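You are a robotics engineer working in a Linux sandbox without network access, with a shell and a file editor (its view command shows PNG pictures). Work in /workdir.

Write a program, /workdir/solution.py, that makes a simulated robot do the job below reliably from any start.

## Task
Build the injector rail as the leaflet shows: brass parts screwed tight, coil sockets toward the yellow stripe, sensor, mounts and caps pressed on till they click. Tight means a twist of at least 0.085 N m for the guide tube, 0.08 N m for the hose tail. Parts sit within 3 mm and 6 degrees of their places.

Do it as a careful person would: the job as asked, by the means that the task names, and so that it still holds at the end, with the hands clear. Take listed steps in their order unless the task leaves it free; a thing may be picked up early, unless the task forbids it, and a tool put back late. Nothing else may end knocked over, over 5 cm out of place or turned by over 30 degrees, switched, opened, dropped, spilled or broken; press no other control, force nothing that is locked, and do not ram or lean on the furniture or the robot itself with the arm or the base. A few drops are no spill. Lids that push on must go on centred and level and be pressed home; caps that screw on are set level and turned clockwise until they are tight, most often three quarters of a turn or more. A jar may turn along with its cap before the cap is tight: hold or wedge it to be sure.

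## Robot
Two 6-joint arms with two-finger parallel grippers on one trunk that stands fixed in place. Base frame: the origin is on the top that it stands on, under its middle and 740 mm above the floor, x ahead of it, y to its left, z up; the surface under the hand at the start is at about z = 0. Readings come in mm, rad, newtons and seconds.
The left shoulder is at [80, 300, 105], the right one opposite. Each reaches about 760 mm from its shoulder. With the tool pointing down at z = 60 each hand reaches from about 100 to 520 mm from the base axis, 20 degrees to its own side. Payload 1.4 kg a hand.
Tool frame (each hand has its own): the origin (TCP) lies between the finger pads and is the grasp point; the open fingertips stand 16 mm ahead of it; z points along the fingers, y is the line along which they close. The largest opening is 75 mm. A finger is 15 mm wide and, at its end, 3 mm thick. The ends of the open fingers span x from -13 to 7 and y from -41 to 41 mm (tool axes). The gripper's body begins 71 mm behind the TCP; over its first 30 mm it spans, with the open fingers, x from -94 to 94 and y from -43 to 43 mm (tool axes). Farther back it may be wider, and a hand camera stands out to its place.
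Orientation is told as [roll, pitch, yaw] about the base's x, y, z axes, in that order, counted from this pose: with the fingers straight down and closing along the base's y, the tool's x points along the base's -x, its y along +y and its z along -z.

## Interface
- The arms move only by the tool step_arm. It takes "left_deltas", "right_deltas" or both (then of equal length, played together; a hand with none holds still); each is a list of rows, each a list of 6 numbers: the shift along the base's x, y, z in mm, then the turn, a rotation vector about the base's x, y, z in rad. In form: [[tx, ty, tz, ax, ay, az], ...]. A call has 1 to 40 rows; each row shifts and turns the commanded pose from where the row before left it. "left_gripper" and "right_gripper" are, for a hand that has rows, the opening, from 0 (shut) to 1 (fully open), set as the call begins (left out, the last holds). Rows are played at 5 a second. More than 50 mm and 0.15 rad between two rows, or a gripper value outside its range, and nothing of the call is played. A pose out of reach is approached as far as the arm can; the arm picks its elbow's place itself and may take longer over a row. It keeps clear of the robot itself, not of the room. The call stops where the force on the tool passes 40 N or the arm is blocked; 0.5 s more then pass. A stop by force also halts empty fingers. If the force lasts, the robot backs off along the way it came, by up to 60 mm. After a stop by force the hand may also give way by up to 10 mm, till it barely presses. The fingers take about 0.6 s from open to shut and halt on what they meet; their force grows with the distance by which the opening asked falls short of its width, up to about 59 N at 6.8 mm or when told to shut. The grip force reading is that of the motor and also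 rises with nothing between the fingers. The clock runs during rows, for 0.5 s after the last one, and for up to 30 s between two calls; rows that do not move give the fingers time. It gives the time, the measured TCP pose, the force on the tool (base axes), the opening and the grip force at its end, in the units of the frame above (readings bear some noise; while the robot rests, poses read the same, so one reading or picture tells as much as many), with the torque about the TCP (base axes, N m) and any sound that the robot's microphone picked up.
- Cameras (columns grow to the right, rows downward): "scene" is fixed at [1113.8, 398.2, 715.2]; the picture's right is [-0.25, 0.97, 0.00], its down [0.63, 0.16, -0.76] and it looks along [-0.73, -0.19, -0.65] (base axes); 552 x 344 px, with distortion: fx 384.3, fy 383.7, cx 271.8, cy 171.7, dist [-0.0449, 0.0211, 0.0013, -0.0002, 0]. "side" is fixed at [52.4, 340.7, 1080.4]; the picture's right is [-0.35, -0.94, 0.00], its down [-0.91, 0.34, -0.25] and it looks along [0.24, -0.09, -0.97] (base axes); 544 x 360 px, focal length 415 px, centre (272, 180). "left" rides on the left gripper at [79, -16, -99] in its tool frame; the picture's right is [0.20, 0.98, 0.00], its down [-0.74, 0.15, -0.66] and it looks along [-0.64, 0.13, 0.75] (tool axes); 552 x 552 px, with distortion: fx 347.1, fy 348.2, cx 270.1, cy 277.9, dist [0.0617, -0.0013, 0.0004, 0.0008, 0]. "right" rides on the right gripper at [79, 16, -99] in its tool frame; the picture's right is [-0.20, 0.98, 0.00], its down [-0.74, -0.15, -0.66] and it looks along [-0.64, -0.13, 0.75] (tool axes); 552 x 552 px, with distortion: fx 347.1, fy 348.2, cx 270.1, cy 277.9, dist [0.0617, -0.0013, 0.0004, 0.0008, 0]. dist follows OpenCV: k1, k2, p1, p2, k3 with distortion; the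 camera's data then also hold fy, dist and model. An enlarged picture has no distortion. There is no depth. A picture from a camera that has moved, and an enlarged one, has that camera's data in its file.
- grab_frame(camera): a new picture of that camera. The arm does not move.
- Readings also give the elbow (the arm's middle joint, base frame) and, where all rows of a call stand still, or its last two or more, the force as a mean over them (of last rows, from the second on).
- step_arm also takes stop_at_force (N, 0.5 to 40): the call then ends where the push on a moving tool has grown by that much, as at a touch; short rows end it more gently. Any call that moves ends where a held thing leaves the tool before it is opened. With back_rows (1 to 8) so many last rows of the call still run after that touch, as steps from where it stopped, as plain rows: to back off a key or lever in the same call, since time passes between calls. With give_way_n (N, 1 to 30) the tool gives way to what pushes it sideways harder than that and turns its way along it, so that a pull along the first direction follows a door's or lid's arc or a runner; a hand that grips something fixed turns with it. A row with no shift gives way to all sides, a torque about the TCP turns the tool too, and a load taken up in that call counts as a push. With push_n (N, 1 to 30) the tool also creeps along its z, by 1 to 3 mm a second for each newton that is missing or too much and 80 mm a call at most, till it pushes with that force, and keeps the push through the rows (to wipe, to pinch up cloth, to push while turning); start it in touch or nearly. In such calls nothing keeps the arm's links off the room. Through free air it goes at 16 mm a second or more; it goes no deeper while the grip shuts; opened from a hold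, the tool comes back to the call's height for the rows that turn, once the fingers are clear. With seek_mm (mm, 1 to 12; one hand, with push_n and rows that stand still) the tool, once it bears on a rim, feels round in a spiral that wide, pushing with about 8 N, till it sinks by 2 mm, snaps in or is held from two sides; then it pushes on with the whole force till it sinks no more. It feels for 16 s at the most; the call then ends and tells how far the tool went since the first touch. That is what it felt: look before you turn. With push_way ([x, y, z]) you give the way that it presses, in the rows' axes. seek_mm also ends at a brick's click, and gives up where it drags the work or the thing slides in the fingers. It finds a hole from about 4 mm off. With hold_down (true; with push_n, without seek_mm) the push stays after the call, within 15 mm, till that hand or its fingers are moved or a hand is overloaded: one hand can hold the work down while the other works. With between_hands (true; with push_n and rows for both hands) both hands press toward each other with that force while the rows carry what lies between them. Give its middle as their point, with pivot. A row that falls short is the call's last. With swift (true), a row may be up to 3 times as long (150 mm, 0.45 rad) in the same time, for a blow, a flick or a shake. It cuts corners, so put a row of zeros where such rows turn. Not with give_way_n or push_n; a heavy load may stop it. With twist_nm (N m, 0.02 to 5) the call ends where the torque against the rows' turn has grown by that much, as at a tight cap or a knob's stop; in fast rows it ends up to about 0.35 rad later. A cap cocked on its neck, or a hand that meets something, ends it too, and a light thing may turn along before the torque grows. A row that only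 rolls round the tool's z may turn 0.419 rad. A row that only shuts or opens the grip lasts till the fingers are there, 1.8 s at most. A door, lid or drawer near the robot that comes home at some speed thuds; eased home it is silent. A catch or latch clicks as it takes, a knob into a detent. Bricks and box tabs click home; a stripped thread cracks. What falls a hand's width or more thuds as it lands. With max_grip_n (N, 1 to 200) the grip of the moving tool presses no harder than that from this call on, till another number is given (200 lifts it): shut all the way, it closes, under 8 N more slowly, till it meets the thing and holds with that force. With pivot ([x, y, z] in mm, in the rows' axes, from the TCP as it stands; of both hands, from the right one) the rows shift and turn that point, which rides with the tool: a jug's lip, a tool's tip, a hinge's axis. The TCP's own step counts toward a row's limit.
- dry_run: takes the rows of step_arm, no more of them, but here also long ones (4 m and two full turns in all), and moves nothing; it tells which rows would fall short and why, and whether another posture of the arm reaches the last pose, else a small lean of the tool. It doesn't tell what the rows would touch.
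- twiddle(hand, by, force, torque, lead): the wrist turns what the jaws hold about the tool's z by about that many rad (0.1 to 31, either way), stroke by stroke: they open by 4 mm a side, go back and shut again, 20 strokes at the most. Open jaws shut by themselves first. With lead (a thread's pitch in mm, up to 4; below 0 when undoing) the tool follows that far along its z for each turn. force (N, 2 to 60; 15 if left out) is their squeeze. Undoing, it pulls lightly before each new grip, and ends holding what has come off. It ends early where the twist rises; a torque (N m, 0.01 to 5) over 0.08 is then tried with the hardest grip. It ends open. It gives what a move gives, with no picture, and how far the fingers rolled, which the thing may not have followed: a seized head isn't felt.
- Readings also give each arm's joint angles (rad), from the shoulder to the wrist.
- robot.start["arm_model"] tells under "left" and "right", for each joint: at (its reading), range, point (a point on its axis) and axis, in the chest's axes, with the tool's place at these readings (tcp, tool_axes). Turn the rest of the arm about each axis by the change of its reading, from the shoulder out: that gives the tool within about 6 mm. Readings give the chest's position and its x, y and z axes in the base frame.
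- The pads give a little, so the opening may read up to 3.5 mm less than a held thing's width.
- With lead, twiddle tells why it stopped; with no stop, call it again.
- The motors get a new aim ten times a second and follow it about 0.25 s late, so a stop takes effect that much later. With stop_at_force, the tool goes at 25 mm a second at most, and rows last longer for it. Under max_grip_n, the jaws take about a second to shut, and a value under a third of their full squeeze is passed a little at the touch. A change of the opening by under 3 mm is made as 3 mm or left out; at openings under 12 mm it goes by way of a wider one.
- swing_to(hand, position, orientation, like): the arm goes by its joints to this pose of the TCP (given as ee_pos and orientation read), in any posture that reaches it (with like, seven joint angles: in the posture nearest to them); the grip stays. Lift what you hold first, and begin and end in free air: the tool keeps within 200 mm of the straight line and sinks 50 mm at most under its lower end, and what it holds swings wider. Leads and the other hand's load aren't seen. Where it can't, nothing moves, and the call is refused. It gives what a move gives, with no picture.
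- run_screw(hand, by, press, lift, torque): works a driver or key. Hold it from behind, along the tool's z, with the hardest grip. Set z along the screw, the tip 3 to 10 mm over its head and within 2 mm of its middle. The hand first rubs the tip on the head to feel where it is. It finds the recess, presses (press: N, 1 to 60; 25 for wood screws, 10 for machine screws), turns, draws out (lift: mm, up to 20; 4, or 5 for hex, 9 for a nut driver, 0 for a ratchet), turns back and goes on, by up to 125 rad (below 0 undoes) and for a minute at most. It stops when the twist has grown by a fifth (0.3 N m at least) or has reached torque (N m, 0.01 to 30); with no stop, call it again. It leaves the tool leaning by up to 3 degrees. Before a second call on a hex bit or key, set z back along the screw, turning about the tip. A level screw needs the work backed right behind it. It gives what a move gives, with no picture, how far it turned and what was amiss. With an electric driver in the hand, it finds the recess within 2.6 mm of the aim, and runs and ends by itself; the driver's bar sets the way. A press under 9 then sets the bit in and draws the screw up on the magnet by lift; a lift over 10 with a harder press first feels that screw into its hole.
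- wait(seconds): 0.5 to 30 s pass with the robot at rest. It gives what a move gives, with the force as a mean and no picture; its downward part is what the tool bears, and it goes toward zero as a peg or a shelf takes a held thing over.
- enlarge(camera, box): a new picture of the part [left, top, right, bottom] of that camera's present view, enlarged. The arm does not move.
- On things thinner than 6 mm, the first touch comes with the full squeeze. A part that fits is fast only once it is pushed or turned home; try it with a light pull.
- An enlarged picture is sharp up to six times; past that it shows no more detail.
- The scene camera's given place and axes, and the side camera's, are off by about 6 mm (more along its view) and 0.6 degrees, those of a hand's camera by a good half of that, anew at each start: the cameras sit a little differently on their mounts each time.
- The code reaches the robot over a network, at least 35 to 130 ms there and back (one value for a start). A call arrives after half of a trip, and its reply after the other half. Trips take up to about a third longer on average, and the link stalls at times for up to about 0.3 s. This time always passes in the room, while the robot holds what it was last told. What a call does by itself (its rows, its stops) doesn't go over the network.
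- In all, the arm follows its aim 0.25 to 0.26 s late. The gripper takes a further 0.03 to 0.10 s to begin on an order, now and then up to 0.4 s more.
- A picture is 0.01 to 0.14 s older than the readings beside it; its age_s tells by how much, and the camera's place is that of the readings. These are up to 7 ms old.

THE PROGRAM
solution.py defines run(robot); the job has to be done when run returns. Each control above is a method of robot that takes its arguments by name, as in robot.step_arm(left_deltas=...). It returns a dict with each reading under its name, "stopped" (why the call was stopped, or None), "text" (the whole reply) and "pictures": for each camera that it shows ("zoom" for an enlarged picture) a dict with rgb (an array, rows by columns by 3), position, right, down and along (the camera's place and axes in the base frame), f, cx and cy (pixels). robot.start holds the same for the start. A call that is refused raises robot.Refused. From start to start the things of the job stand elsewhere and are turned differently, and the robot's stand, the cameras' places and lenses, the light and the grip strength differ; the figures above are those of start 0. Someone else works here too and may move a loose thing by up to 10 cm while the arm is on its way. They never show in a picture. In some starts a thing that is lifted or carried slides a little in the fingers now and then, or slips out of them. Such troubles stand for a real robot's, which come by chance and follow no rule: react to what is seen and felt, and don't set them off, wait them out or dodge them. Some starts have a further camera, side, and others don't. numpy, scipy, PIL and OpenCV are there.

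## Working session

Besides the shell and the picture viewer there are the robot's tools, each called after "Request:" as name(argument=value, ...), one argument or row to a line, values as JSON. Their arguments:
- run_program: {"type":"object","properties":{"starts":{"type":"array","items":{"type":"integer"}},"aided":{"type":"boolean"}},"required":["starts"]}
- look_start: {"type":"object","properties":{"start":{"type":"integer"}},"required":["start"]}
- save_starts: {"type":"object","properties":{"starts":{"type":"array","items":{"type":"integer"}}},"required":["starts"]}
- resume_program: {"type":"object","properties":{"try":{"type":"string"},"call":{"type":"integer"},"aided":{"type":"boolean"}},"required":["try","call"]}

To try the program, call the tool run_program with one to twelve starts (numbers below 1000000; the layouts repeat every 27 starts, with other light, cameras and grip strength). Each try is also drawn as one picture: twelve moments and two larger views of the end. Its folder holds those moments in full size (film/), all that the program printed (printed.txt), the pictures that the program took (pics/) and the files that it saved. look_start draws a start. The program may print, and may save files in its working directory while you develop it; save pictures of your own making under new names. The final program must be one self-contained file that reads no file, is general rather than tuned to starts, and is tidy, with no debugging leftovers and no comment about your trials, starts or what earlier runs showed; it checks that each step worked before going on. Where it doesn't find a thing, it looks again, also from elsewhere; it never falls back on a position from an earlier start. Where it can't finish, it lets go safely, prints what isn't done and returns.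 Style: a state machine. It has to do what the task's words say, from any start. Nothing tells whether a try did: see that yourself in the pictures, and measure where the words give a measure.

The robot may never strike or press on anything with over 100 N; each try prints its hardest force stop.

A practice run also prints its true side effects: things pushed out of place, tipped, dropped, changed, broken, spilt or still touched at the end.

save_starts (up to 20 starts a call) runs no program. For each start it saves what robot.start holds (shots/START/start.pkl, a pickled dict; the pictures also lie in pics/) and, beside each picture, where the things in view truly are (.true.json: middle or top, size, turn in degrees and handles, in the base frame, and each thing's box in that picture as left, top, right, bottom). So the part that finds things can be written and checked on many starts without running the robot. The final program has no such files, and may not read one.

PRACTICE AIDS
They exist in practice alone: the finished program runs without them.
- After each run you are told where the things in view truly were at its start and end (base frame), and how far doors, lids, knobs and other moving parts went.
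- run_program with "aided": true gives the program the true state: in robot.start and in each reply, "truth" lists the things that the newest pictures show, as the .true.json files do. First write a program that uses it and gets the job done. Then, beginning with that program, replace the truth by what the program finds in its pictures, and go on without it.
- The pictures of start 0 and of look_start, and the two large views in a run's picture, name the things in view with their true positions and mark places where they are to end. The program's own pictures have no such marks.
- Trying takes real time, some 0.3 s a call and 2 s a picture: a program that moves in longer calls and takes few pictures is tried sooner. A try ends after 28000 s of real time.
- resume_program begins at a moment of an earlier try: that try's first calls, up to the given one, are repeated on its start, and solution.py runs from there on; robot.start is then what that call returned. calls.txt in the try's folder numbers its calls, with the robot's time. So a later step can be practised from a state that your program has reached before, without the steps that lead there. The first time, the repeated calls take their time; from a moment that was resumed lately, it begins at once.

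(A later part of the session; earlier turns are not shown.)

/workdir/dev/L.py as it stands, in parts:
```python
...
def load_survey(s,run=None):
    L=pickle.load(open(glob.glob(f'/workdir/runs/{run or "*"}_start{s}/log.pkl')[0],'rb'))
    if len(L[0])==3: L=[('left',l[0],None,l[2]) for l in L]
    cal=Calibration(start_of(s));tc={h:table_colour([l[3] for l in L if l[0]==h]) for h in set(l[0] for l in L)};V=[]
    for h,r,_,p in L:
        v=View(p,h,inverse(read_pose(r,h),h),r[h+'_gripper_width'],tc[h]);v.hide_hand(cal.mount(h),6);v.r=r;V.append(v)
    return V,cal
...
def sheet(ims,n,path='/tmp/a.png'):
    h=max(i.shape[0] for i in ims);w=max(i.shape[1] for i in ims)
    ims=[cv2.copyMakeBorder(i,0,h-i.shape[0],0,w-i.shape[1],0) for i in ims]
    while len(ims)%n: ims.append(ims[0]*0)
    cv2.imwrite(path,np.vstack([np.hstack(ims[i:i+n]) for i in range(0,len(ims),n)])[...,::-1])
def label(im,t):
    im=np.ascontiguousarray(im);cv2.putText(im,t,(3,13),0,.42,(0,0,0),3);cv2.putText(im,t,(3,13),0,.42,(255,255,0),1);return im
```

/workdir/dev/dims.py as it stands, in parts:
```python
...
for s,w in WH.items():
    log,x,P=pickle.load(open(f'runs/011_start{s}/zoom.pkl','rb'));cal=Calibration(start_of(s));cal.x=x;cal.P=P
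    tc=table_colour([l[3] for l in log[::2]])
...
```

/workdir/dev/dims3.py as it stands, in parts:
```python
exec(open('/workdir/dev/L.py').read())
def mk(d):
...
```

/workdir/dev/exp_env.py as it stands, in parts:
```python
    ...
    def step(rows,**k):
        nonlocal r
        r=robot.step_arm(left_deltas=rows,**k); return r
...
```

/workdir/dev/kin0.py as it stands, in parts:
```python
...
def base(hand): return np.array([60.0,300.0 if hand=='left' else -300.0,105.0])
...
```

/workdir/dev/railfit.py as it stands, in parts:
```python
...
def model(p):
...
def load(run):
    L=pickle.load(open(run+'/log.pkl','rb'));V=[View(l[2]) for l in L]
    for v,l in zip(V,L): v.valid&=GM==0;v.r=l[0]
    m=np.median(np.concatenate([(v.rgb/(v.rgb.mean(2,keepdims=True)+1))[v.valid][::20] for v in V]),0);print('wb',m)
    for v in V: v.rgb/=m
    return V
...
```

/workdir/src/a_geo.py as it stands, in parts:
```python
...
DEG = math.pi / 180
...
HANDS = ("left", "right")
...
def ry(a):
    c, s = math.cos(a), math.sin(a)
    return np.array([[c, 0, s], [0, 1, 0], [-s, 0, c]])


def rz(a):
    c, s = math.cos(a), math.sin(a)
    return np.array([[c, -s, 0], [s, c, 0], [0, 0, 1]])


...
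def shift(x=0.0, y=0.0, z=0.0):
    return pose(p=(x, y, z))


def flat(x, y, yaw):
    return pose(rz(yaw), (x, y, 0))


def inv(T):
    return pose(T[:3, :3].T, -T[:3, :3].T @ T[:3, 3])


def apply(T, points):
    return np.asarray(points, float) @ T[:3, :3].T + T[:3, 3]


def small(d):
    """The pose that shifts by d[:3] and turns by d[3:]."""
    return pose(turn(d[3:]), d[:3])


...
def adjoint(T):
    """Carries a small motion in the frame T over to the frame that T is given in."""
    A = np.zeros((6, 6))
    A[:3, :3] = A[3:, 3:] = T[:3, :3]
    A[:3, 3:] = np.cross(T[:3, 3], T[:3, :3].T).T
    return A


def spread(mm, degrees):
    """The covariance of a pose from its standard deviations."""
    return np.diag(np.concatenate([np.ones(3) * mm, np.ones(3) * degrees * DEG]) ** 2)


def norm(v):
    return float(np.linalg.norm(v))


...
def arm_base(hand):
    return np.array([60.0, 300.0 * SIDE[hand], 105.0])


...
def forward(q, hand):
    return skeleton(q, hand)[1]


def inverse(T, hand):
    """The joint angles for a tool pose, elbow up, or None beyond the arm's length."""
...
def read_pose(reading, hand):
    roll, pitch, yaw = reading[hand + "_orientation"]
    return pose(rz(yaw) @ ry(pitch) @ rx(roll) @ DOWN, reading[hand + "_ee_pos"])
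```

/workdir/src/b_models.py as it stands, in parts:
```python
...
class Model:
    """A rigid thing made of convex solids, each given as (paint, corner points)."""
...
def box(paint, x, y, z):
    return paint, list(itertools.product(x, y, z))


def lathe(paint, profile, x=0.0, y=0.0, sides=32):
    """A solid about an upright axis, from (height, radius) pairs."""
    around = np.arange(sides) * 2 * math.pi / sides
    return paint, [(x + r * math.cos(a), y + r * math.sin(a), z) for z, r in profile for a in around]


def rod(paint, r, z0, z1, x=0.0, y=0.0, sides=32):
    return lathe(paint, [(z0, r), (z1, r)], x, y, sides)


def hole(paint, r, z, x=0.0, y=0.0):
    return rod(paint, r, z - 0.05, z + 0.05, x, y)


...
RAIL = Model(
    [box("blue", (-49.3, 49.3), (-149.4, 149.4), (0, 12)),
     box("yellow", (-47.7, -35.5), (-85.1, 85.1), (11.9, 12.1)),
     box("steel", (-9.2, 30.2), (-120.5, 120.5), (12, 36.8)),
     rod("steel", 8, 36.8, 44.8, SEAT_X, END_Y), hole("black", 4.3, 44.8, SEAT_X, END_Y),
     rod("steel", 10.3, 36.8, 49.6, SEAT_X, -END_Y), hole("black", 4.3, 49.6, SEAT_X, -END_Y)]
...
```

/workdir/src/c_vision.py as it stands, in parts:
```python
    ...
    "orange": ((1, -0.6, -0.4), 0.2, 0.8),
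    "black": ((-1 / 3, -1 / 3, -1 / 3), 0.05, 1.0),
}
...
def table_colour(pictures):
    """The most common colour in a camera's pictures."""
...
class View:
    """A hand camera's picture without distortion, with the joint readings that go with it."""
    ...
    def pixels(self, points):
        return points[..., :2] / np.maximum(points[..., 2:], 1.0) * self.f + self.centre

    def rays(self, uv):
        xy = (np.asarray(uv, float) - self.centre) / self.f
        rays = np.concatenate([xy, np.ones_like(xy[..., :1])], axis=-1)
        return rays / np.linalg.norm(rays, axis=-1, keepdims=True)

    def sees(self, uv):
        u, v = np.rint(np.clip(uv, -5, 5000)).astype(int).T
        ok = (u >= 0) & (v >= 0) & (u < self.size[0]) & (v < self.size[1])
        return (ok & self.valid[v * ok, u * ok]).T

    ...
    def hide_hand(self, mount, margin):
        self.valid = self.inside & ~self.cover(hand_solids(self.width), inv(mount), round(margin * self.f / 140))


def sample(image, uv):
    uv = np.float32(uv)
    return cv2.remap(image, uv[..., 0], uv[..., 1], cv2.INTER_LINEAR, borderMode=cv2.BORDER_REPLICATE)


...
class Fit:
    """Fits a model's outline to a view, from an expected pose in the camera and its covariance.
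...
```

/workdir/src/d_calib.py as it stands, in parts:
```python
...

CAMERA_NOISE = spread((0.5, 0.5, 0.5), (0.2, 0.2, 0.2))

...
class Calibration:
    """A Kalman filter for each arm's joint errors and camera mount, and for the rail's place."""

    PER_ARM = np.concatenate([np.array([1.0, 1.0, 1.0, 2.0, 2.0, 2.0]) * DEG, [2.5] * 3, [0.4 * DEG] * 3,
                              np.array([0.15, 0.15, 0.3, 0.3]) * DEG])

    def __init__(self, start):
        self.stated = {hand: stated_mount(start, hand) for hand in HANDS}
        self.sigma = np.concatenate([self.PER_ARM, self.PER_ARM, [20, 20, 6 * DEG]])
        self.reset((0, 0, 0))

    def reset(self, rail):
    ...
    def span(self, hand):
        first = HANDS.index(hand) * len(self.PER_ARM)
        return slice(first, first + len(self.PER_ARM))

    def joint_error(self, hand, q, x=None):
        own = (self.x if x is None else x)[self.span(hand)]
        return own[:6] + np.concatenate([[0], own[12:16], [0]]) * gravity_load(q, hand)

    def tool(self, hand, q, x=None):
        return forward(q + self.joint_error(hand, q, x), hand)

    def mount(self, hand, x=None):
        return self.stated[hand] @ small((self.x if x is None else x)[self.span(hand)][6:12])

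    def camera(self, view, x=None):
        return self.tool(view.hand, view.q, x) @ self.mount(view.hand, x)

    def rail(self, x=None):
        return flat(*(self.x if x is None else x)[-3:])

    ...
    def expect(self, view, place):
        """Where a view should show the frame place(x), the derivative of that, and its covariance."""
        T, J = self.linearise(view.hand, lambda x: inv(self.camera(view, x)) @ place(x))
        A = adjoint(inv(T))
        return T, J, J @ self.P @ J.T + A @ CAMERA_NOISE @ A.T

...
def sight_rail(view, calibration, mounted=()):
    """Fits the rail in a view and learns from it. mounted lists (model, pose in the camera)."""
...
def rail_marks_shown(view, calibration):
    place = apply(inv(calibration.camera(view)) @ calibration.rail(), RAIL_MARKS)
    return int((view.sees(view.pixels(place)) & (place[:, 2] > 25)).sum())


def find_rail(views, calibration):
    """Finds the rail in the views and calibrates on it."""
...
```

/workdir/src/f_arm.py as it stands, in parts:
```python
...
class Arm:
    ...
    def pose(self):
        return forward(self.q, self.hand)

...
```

View /tmp/a.png

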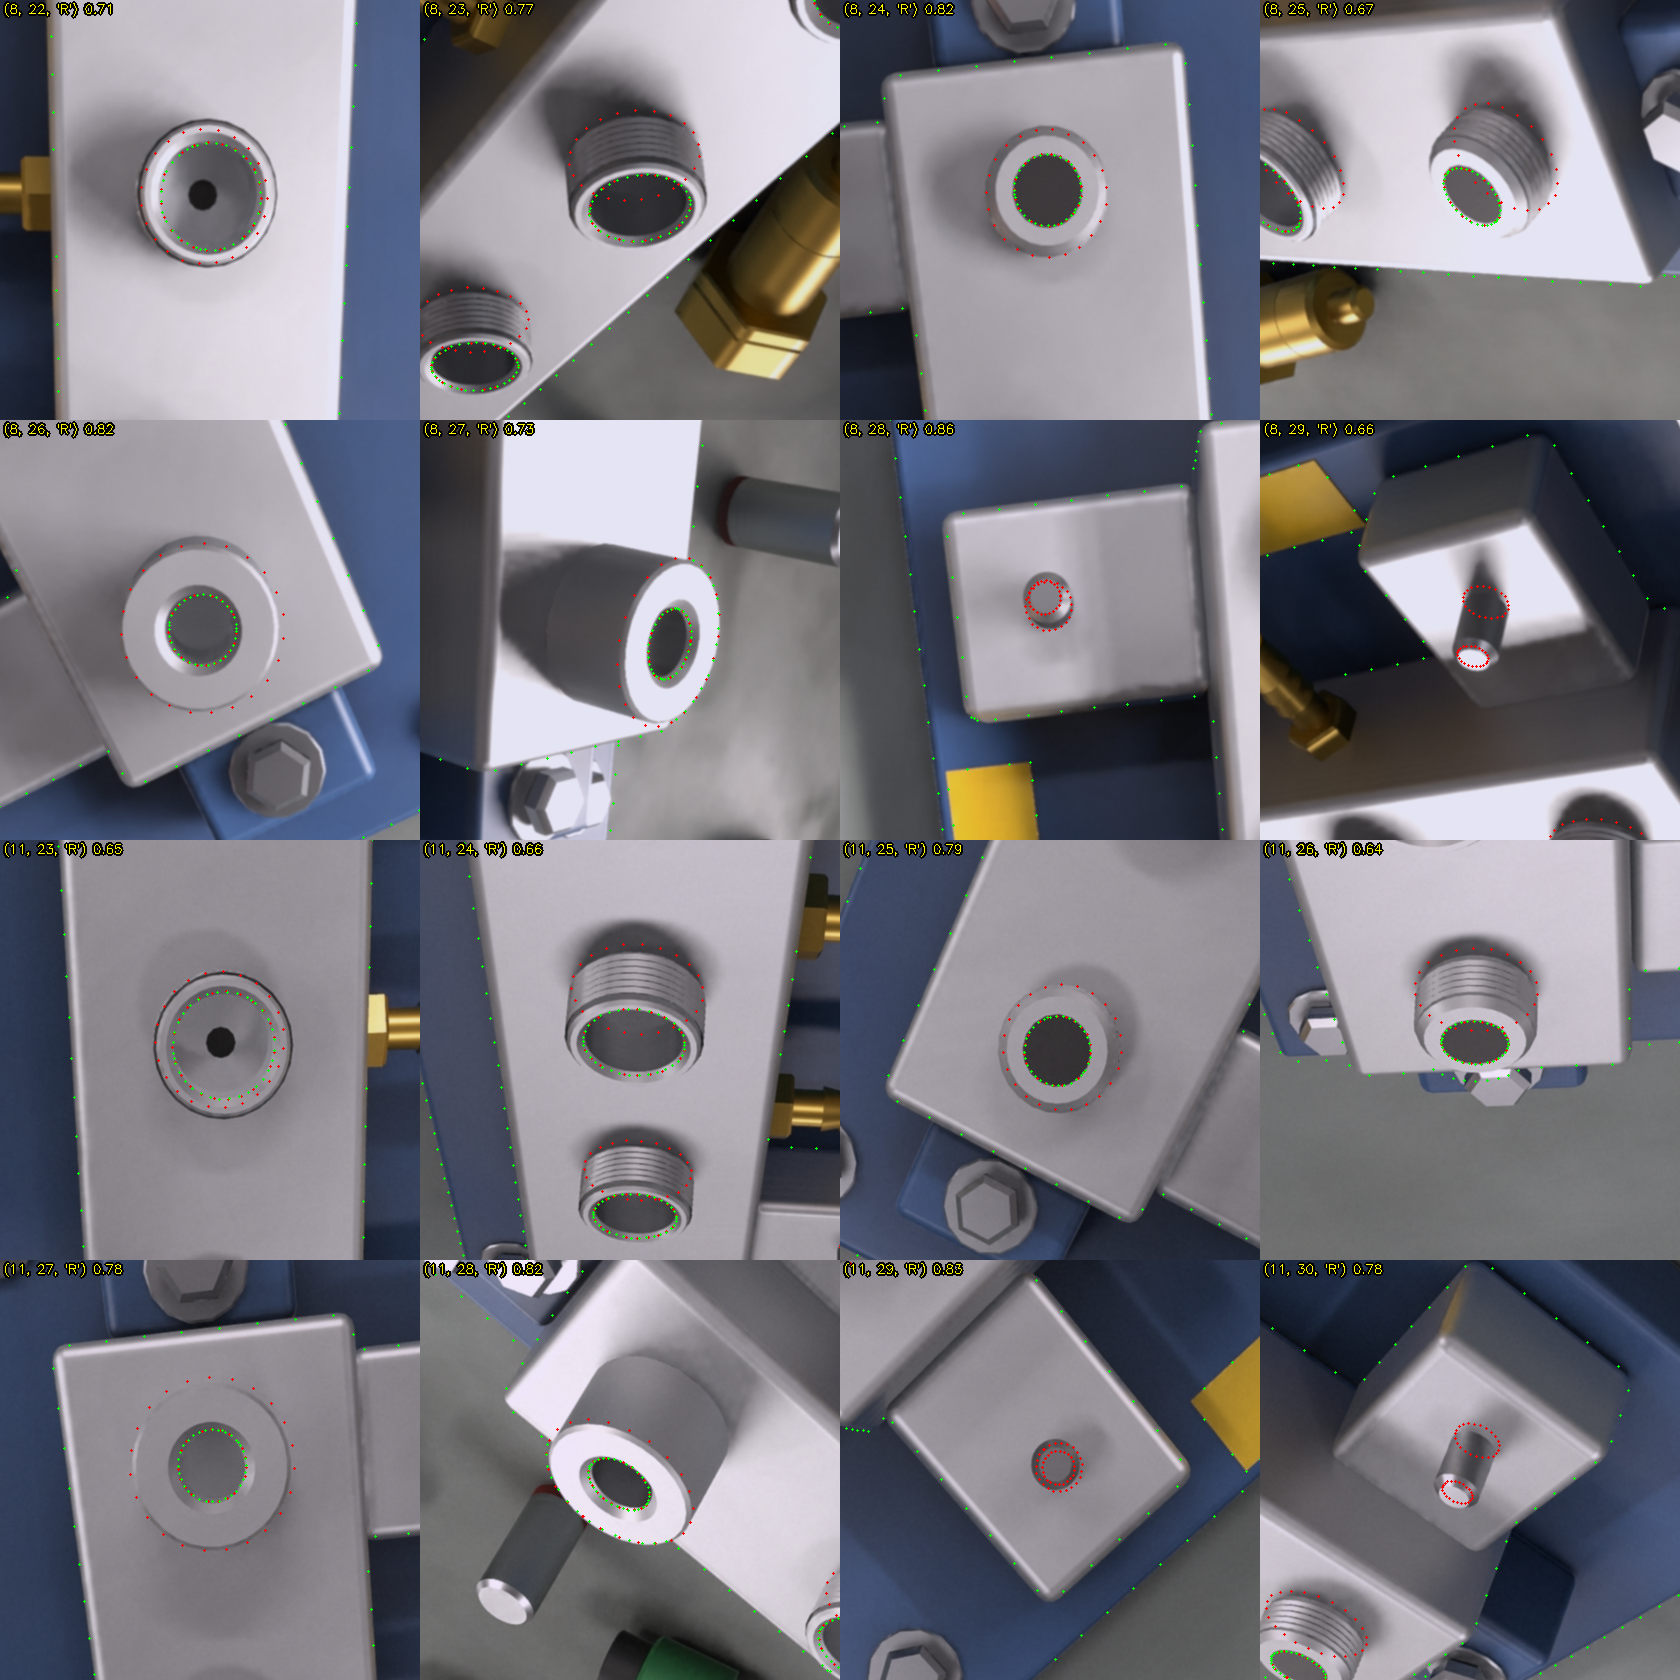

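```bash
cd /workdir && python - <<'E'
import re
s=open('src/d_calib.py').read()
a=s.index('    PER_ARM = ');b=s.index('    def __init__(self, start)')
s=s[:a]+'''    # Joint offsets, camera mount, sag of the joints under the arm's weight, shift and lean of the arm's base.
    PER_ARM = np.concatenate([np.array([1.5, 1.5, 1.5, 2.5, 2.5, 3.0]) * DEG, [2.5] * 3, [0.4 * DEG] * 3,
                              np.array([0.15, 0.15, 0.4, 0.4]) * DEG, [4.0, 4.0, 3.0], [0.5 * DEG] * 2])

'''+s[b:]
s=s.replace('''    def tool(self, hand, q, x=None):
        return forward(q + self.joint_error(hand, q, x), hand)
''','''    def base(self, hand, x=None):
        own = (self.x if x is None else x)[self.span(hand)]
        return shift(*arm_base(hand)) @ small([*own[16:21], 0]) @ shift(*-arm_base(hand))

    def tool(self, hand, q, x=None):
        return self.base(hand, x) @ forward(q + self.joint_error(hand, q, x), hand)
''')
s=s.replace("CAMERA_NOISE = spread((0.5, 0.5, 0.5), (0.2, 0.2, 0.2))","CAMERA_NOISE = spread(0.7, 0.3)")
open('src/d_calib.py','w').write(s)
E
cat > dev/cal3.py <<'E'
exec(open('/workdir/dev/L.py').read())
for s in (0,8,11):
    V,cal=load_survey(s,'011');n=10
    print(s,find_rail(V[:n],cal),cal.x[-3:])
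    Z=pickle.load(open(f'runs/011_start{s}/zoom.pkl','rb'))[0];tc=table_colour([l[3] for l in Z[::2]])
    out=[]
    for v in V[n:]:
        T=inv(cal.camera(v))@cal.rail();f=sight_rail(v,cal)
        out.append('%.1f/%.1f'%(f.surprise,norm(f.step[:3])) if f else '-')
    print(*out)
    E=[]
    for h,r,_,p in Z[::2]:
        v=View(p,h,inverse(read_pose(r,h),h),r[h+'_gripper_width'],tc);v.hide_hand(cal.mount(h),5)
        T,J,S=cal.expect(v,cal.rail)
        if rail_marks_shown(v,cal)<6: continue
        A=adjoint(inv(T));f=Fit(v,RAIL,T,A@spread(4,1.5)@A.T,10)
        if f.support>.6:
            C0=cal.rail()@inv(T);C1=cal.rail()@inv(f.pose);p=(0,0,150);E.append([*(apply(C1,p)-apply(C0,p)),norm(f.step[3:])/DEG])
    print('held out',len(E),np.mean(E,0),np.std(E,0))
    for h in HANDS:
        x=cal.x[cal.span(h)];print(h,x[:6]/DEG,x[6:9],x[9:16]/DEG,x[16:19],x[19:]/DEG)
    print(' sd mount',np.sqrt(np.diag(cal.P))[6:9])
E
python dev/cal3.py
```

```text
0 True [306.4  138.24  -0.04]
2.1/9.8 2.1/4.3 2.0/5.0 1.5/1.9 2.1/3.6 1.5/2.6 1.5/1.6 1.2/1.2 2.4/2.3 2.2/1.8 0.9/1.2 0.9/1.4 1.2/1.3 0.8/0.6 1.1/1.0 1.5/2.1 2.3/1.8 1.2/1.2 1.5/0.9 1.8/2.6 1.5/6.5 2.4/4.8 1.0/1.9 2.1/2.5 - 1.8/3.9 2.6/3.7 2.1/3.1 2.2/1.4 2.1/1.3 0.9/1.1 1.5/2.0 1.1/1.6 0.4/0.3 4.3/7.7 1.2/0.8 2.1/0.8 1.5/1.5 5.4/9.7 5.8/9.3
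held out 13 [-0.08  0.76 -0.74  0.65] [1.09 0.9  1.35 0.27]
left [ 1.62  0.12 -0.43  3.37 -1.2   1.42] [ 2.64 -0.34 -4.69] [0.23 0.41 0.14 0.13 0.06 0.17 0.05] [ 3.82 -0.08 -3.7 ] [ 0.15 -0.5 ]
right [ 2.34 -0.69  0.55 -2.53 -2.64  3.84] [-0.79  1.86  2.54] [ 0.25  0.19  0.13  0.1  -0.1   0.09  0.35] [-2.86  0.76 -0.88] [-0.29 -0.41]
 sd mount [0.86 0.47 0.49]
8 True [329.97 202.65   0.01]
1.5/3.5 1.4/2.7 0.9/1.3 1.5/2.4 1.4/1.7 1.8/3.3 2.2/3.5 1.5/1.4 1.3/0.9 2.1/2.6 2.1/2.4 1.3/1.1 1.4/1.5 0.6/0.2 1.1/2.0 1.2/1.5 1.4/1.3 1.1/0.5 2.1/2.4 1.1/0.8 1.9/8.0 1.3/1.3 1.6/2.4 2.1/2.8 1.8/1.9 1.4/1.4 2.4/2.7 2.0/1.7 1.5/2.3 2.0/2.0 1.4/1.4 1.6/1.1 1.9/1.6 1.7/1.8 3.1/1.3 1.4/0.5 1.7/1.8 3.1/4.1 1.2/1.9 3.2/1.6
held out 13 [ 0.11 -0.23 -0.06  0.49] [0.87 0.88 0.99 0.22]
left [-0.1  -0.21  0.06 -1.32  0.38  0.22] [0.78 1.95 1.12] [ 0.01  0.25  0.12  0.14 -0.03  0.21  0.21] [-0.16 -1.78 -2.65] [-0.03 -0.74]
right [-0.11 -0.23  0.29 -1.16  0.25  4.88] [-1.12  1.37  2.54] [ 0.41  0.11  0.08  0.12 -0.    0.13  0.47] [-0.1   1.65 -2.35] [-0.28 -0.86]
 sd mount [0.83 0.49 0.48]
11 True [317.81 298.59   0.  ]
0.9/6.4 1.2/2.6 1.5/3.4 2.7/4.5 1.9/1.9 2.4/5.1 1.4/1.9 2.7/2.9 1.6/0.7 1.8/1.6 0.8/1.5 0.9/0.6 2.7/2.1 2.6/2.5 2.1/2.7 1.3/1.4 1.2/2.0 1.4/1.5 2.7/2.5 1.0/1.8 2.4/7.6 2.1/3.3 2.0/2.2 2.5/5.1 1.4/0.8 2.1/3.4 0.8/0.6 2.2/2.2 1.7/2.7 1.3/2.3 1.3/0.7 0.9/0.8 1.1/1.5 1.6/1.4 2.0/2.3 1.4/1.2 2.2/2.4 2.3/1.5 1.2/1.4 1.1/1.3
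held out 18 [0.23 0.32 0.19 0.5 ] [0.72 1.14 1.03 0.23]
left [ 0.48 -0.37  0.29  3.45 -0.16  1.65] [-1.21 -2.82 -0.36] [ 0.28 -0.15 -0.07  0.28  0.06  0.48  0.58] [ 1.43  2.37 -2.09] [-0.1  -0.44]
right [ 0.94 -0.2   0.22  1.77 -1.01 -0.47] [-0.8 -0.9 -0.5] [-0.26 -0.05  0.01  0.04  0.02  0.28  0.24] [-0.63 -1.55 -1.39] [-0.51 -0.03]
 sd mount [0.85 0.5  0.49]
```

```bash
cd /workdir && cat > src/b_parts.py <<'E'
def nut(z0, z1):
    """The brass parts' hexagon, with a flat toward +x."""
    paint, points = rod("brass", 13.3, z0, z1, sides=6)
    return paint, np.array(points) @ rz(30 * DEG).T


TILTS = {"upright": 0, "lying": 90, "inverted": 180}


class Kind:
    """A sort of part. Its frame has the origin in its foot and z along its axis.

    radius and zone: where the fingers take it; stances: how it can rest, with the tilt of its axis.
    """

    def __init__(self, name, paint, solids, radius, zone, stances):
        self.name, self.paint, self.model = name, paint, Model(solids)
        self.radius, self.zone = radius, zone
        self.length = self.model.points[:, 2].max()
        self.stances = {}
        for stance, tilt in stances.items():
            T = pose(ry(tilt * DEG)) @ shift(z=-self.length / 2)
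            self.stances[stance] = shift(z=-apply(T, self.model.points)[:, 2].min()) @ T


PLUNGER = Kind("plunger", "steel",
               [lathe("steel", [(2.4, 6), (25, 6), (25.8, 5.2)]), rod("red", 5.9, 0, 2.4), hole("shine", 5.2, 25.8)],
               6, (11, 26), {"upright": 0, "lying": 90, "inverted": 180})
TUBE = Kind("guide tube", "brass",
            [nut(0, 11.8), lathe("brass", [(11.8, 8.5), (38.8, 8.5), (40.2, 7.1)]),
             lathe("brass", [(40.2, 3.5), (47.2, 3.5), (48, 2.7)])],
            8.5, (18, 39), {"lying": 97.3, "upright": 0})
TAIL = Kind("hose tail", "brass", [nut(0, 12), lathe("brass", [(12, 6), (36, 6), (40, 4.5)])],
            6, (18, 38), {"lying": 102, "upright": 0})
SENSOR = Kind("sensor", "green",
              [lathe("brass", [(0, 3.3), (0.7, 4), (10.8, 4)]), rod("green", 9, 10.8, 29.3),
               rod("black", 6.5, 29.3, 37)],
              9, (13, 29), {"lying": 90, "inverted": 180})
MOUNT = Kind("mount", "blue",
             [lathe("blue", [(0, 10), (14, 10), (15, 9)]), rod("steel", 8.9, 15, 15.8), rod("steel", 2.4, 15.8, 25)],
             10, (3, 14), {"lying": 90, "upright": 0})
COIL = Kind("coil", "orange",
            [rod("steel", 15, 0, 1.6), rod("orange", 14.9, 1.6, 25.2), rod("steel", 15, 25.2, 26.8),
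             hole("orange", 8.7, 26.8), box("black", (12, 27), (-7.8, 7.8), (10.2, 23))],
            15, (12, 27), {"upright": 0})
CAP = Kind("cap", "black", [lathe("black", [(0, 11.5), (14, 11.5), (15, 10.5)])],
           11.5, (3, 15), {"upright": 0, "lying": 90})
KINDS = (PLUNGER, TUBE, TAIL, SENSOR, MOUNT, COIL, CAP)


E
python - <<'E'
s=open('src/c_vision.py').read()
s=s.replace('''    "black": ((-1 / 3''','''    "red": ((1, -0.6, -0.4), 0.08, 0.6),
    "black": ((-1 / 3''')
open('src/c_vision.py','w').write(s)
E
cat > dev/det1.py <<'E'
exec(open('/workdir/dev/L.py').read())
LAY=pickle.load(open('dev/layouts.pkl','rb'))
def mosaic(V,centre,half,cell=1.):
    n=int(2*half/cell);S=np.zeros((n,n,3),'f4');W=np.zeros((n,n),'f4');c=np.array(centre[:2])-half
    for v in V:
        T=inv(v.camera)@shift(*c,5);K=np.array([[v.f,0,v.centre[0]],[0,v.f,v.centre[1]],[0,0,1]]);H=K@(T[:3,[0,1,3]]*[cell,cell,1])
        wp=lambda im:cv2.warpPerspective(np.float32(im),H,(n,n),flags=cv2.INTER_LINEAR|cv2.WARP_INVERSE_MAP)
        uv=np.stack(np.meshgrid(*(np.linspace(0,m-1,24) for m in v.size)),-1);st=cv2.resize(np.maximum(-(v.rays(uv)@v.camera[2,:3]),0),v.size)
        w=wp(np.where(v.valid&(st>.4),st**8,0))*(np.add.outer(H[2,1]*np.arange(n),H[2,0]*np.arange(n))+H[2,2]>0)
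        S+=wp(v.rgb)*w[...,None];W+=w
    return np.clip(S/(W[...,None]+1e-6),0,255).astype('u1'),c
if __name__=='__main__':
  ims=[]
  for s in map(int,sys.argv[1:]):
    V,cal=load_survey(s,'007');V=[v for v in V if v.hand=='left'];find_rail(V,cal)
    for v in V: v.camera=cal.camera(v)
    im,c=mosaic(V,cal.rail()[:3,3],600,1.3);ims.append(label(im[:,140:-140],str(s)))
  sheet(ims,3)
E
python dev/det1.py 0 2 4 5 6 9
```

```text
(no output)
```

View /tmp/a.png

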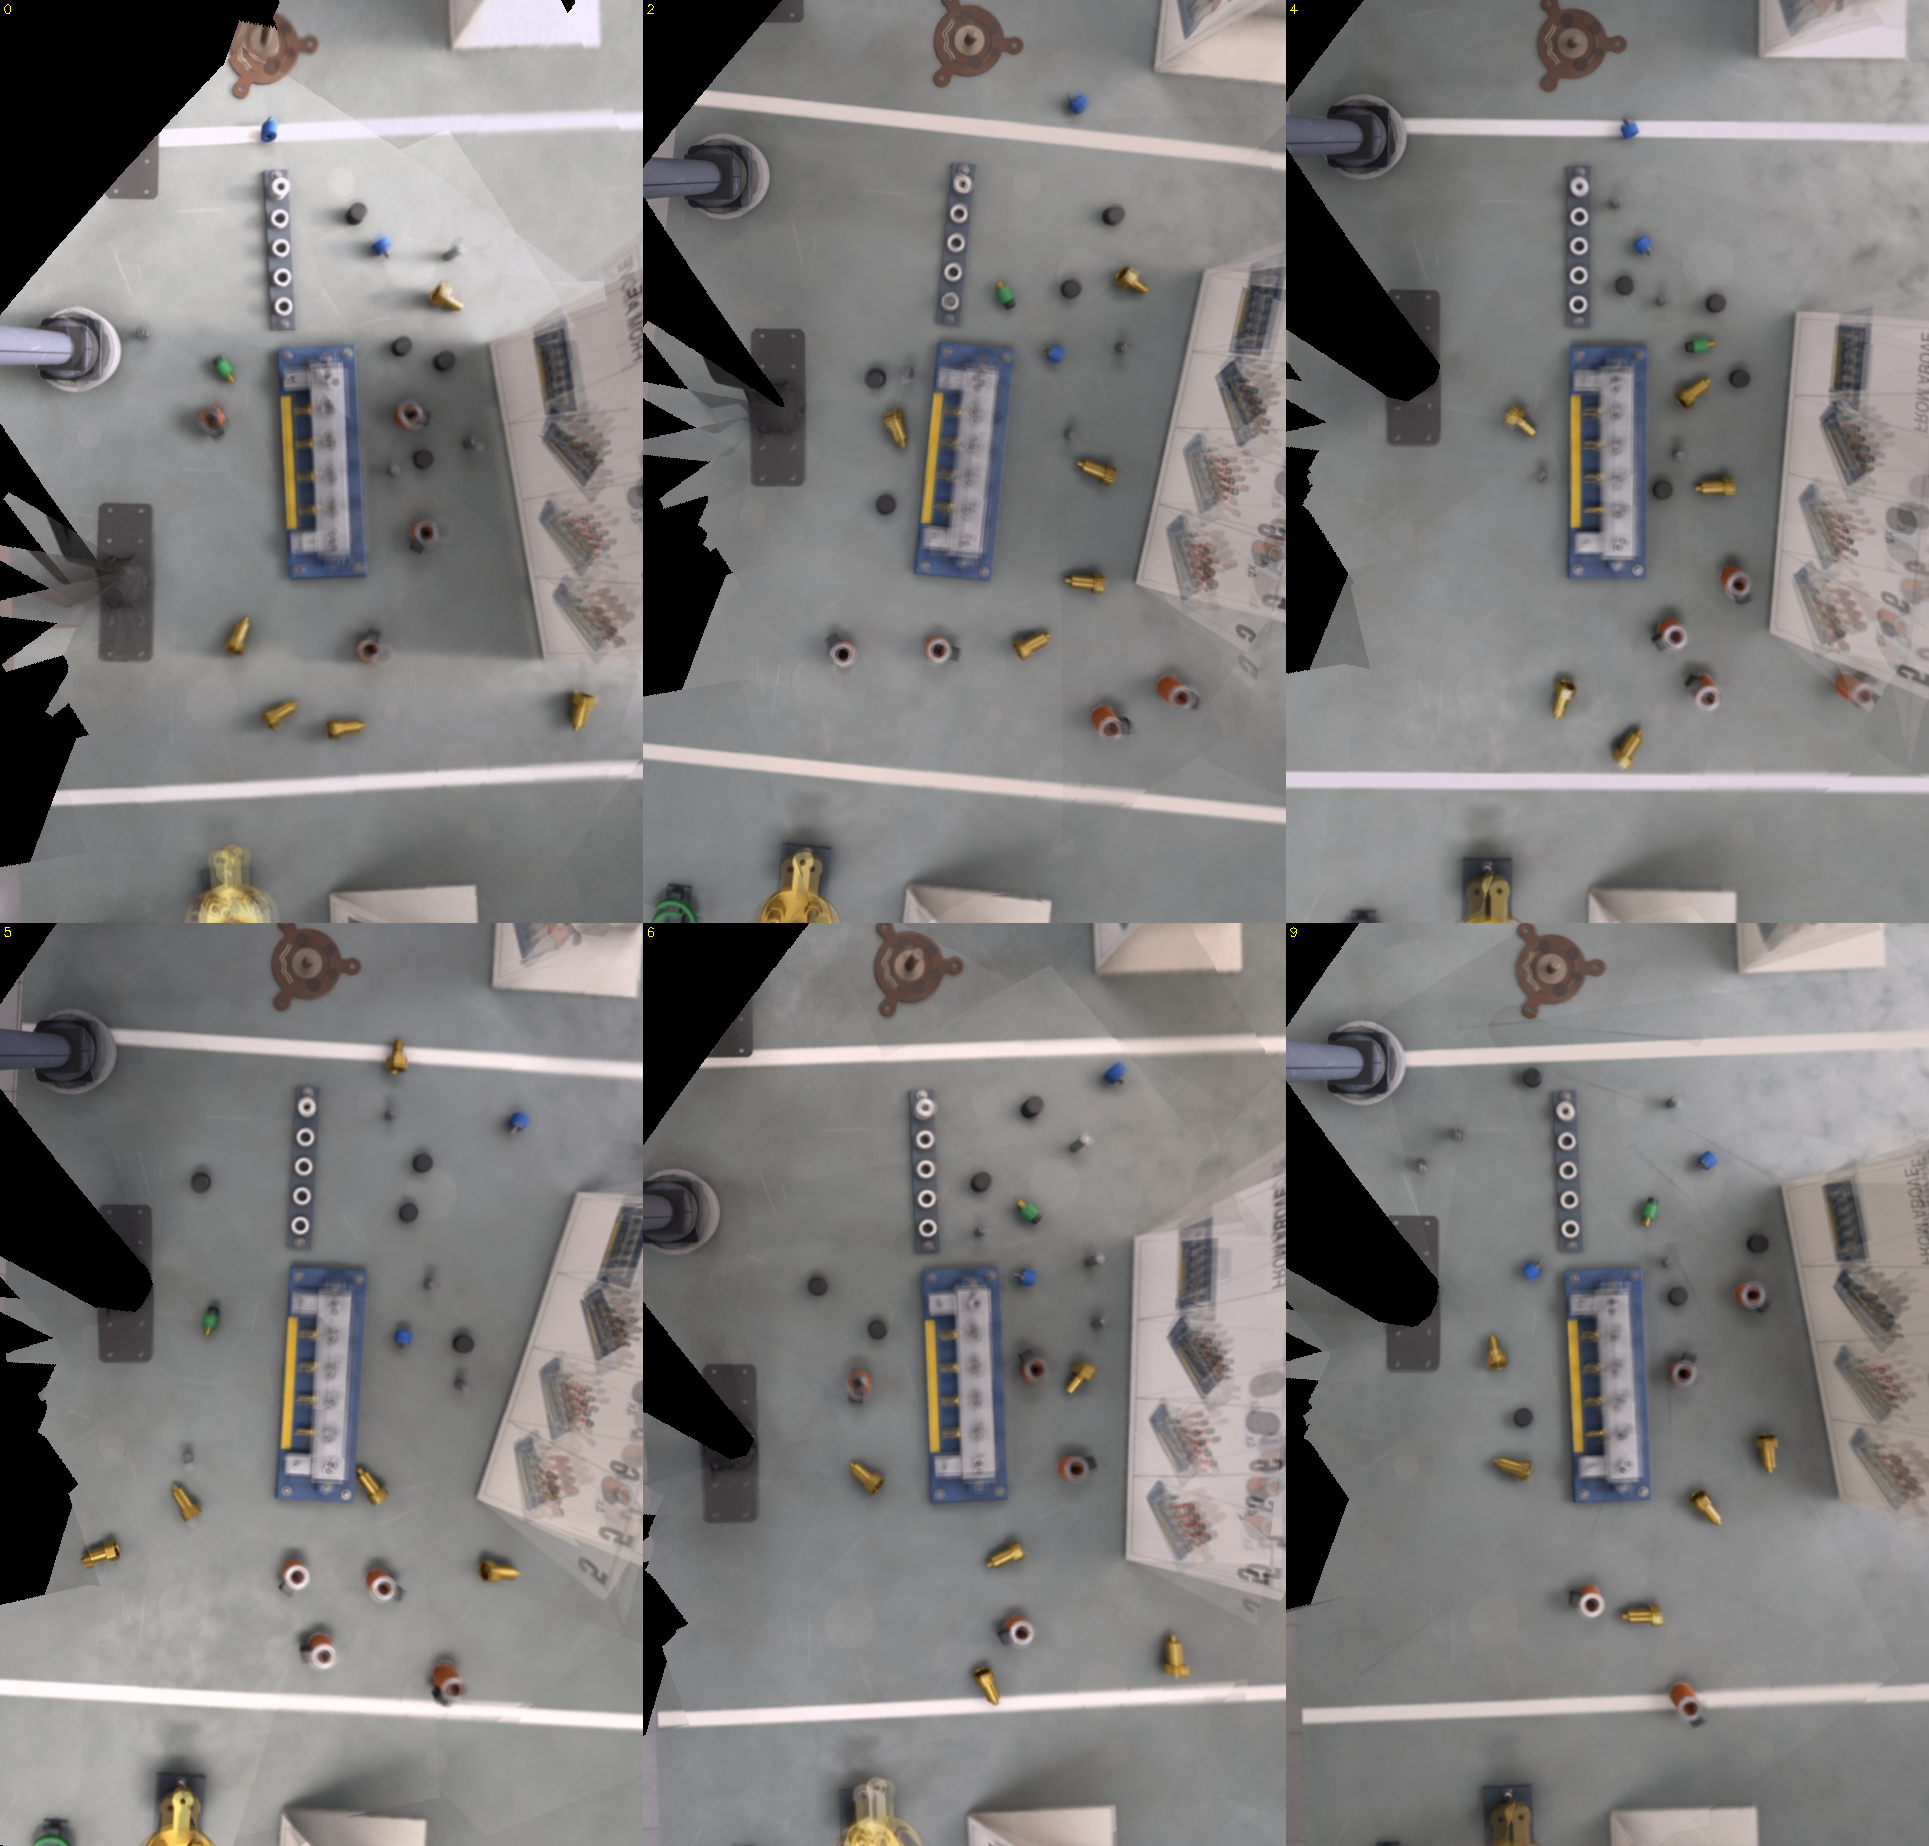

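```bash
cd /workdir && cat > dev/leaf.py <<'E'
exec(open('/workdir/dev/det1.py').read().split("if __name__")[0])
from scipy.optimize import minimize
for s in (0,8,11):
    V,cal=load_survey(s,'011');find_rail(V[:10],cal)
    for v in V[10:]: sight_rail(v,cal)
    for v in V: v.camera=cal.camera(v);v.P=cv2.GaussianBlur(np.clip((v.logs[...,0]-v.logs[...,1])/.07,0,1),(0,0),1.5)
    def score(p):
        x,y,yaw,tilt,w,L=p;F=cal.rail()@flat(x,y,yaw*DEG)@pose(ry(tilt*DEG));t=np.linspace(.04,.96,20)
        sides=[[(0,(a-.5)*w,d) for a in t for d in (4,-4)],[(0,(a-.5)*w,L-d) for a in t for d in (4,-4)],[(0,w/2-d,a*L) for a in t for d in (4,-4)],[(0,d-w/2,a*L) for a in t for d in (4,-4)]]
        tot=0
        for v in V:
            c=apply(inv(v.camera)@F,np.concatenate(sides));uv=v.pixels(c);ok=(v.sees(uv)&(c[:,2]>30)).reshape(-1,2).all(1)
            q=sample(v.P,uv[None])[0].reshape(-1,2);tot+=((q[:,0]-q[:,1])*ok).sum()
        return -tot
    best=min((minimize(score,[x,y,a,28,420,297],method='Powell',options=dict(maxfev=250)) for x,y,a in sorted(itertools.product(range(190,280,8),range(-60,80,20),range(-20,21,4)),key=lambda c:score([*c,28,420,297]))[:4]),key=lambda o:o.fun)
    print(s,best.x,best.fun)
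    if s==8:
        x,y,yaw,tilt,w,L=best.x;F=cal.rail()@flat(x,y,yaw*DEG)@pose(ry(tilt*DEG));ims=[]
        for v in V[3:9]+V[33:39]:
            im=np.clip(v.rgb,0,255).astype('u1');P=[(0,a,b) for a in (-w/2,w/2) for b in np.linspace(0,L,60)]+[(0,a,b) for b in (0,L) for a in np.linspace(-w/2,w/2,80)]
            c=apply(inv(v.camera)@F,P)
            for u in v.pixels(c[c[:,2]>30]): cv2.circle(im,tuple(np.int32(u)),2,(255,0,0),-1)
            ims.append(cv2.resize(im,(300,300),interpolation=cv2.INTER_AREA))
        sheet(ims,6)
E
time python dev/leaf.py
```

```text
0 [251.87  61.86  -7.08  28.09 421.15 297.01] -457.5367
8 [253.49 -16.57   5.05  28.78 419.11 296.53] -422.24335
11 [257.19  36.64  -6.09  29.97 423.3  302.47] -444.43442
real	0m43.475s
user	0m41.335s
sys	0m1.330s
```

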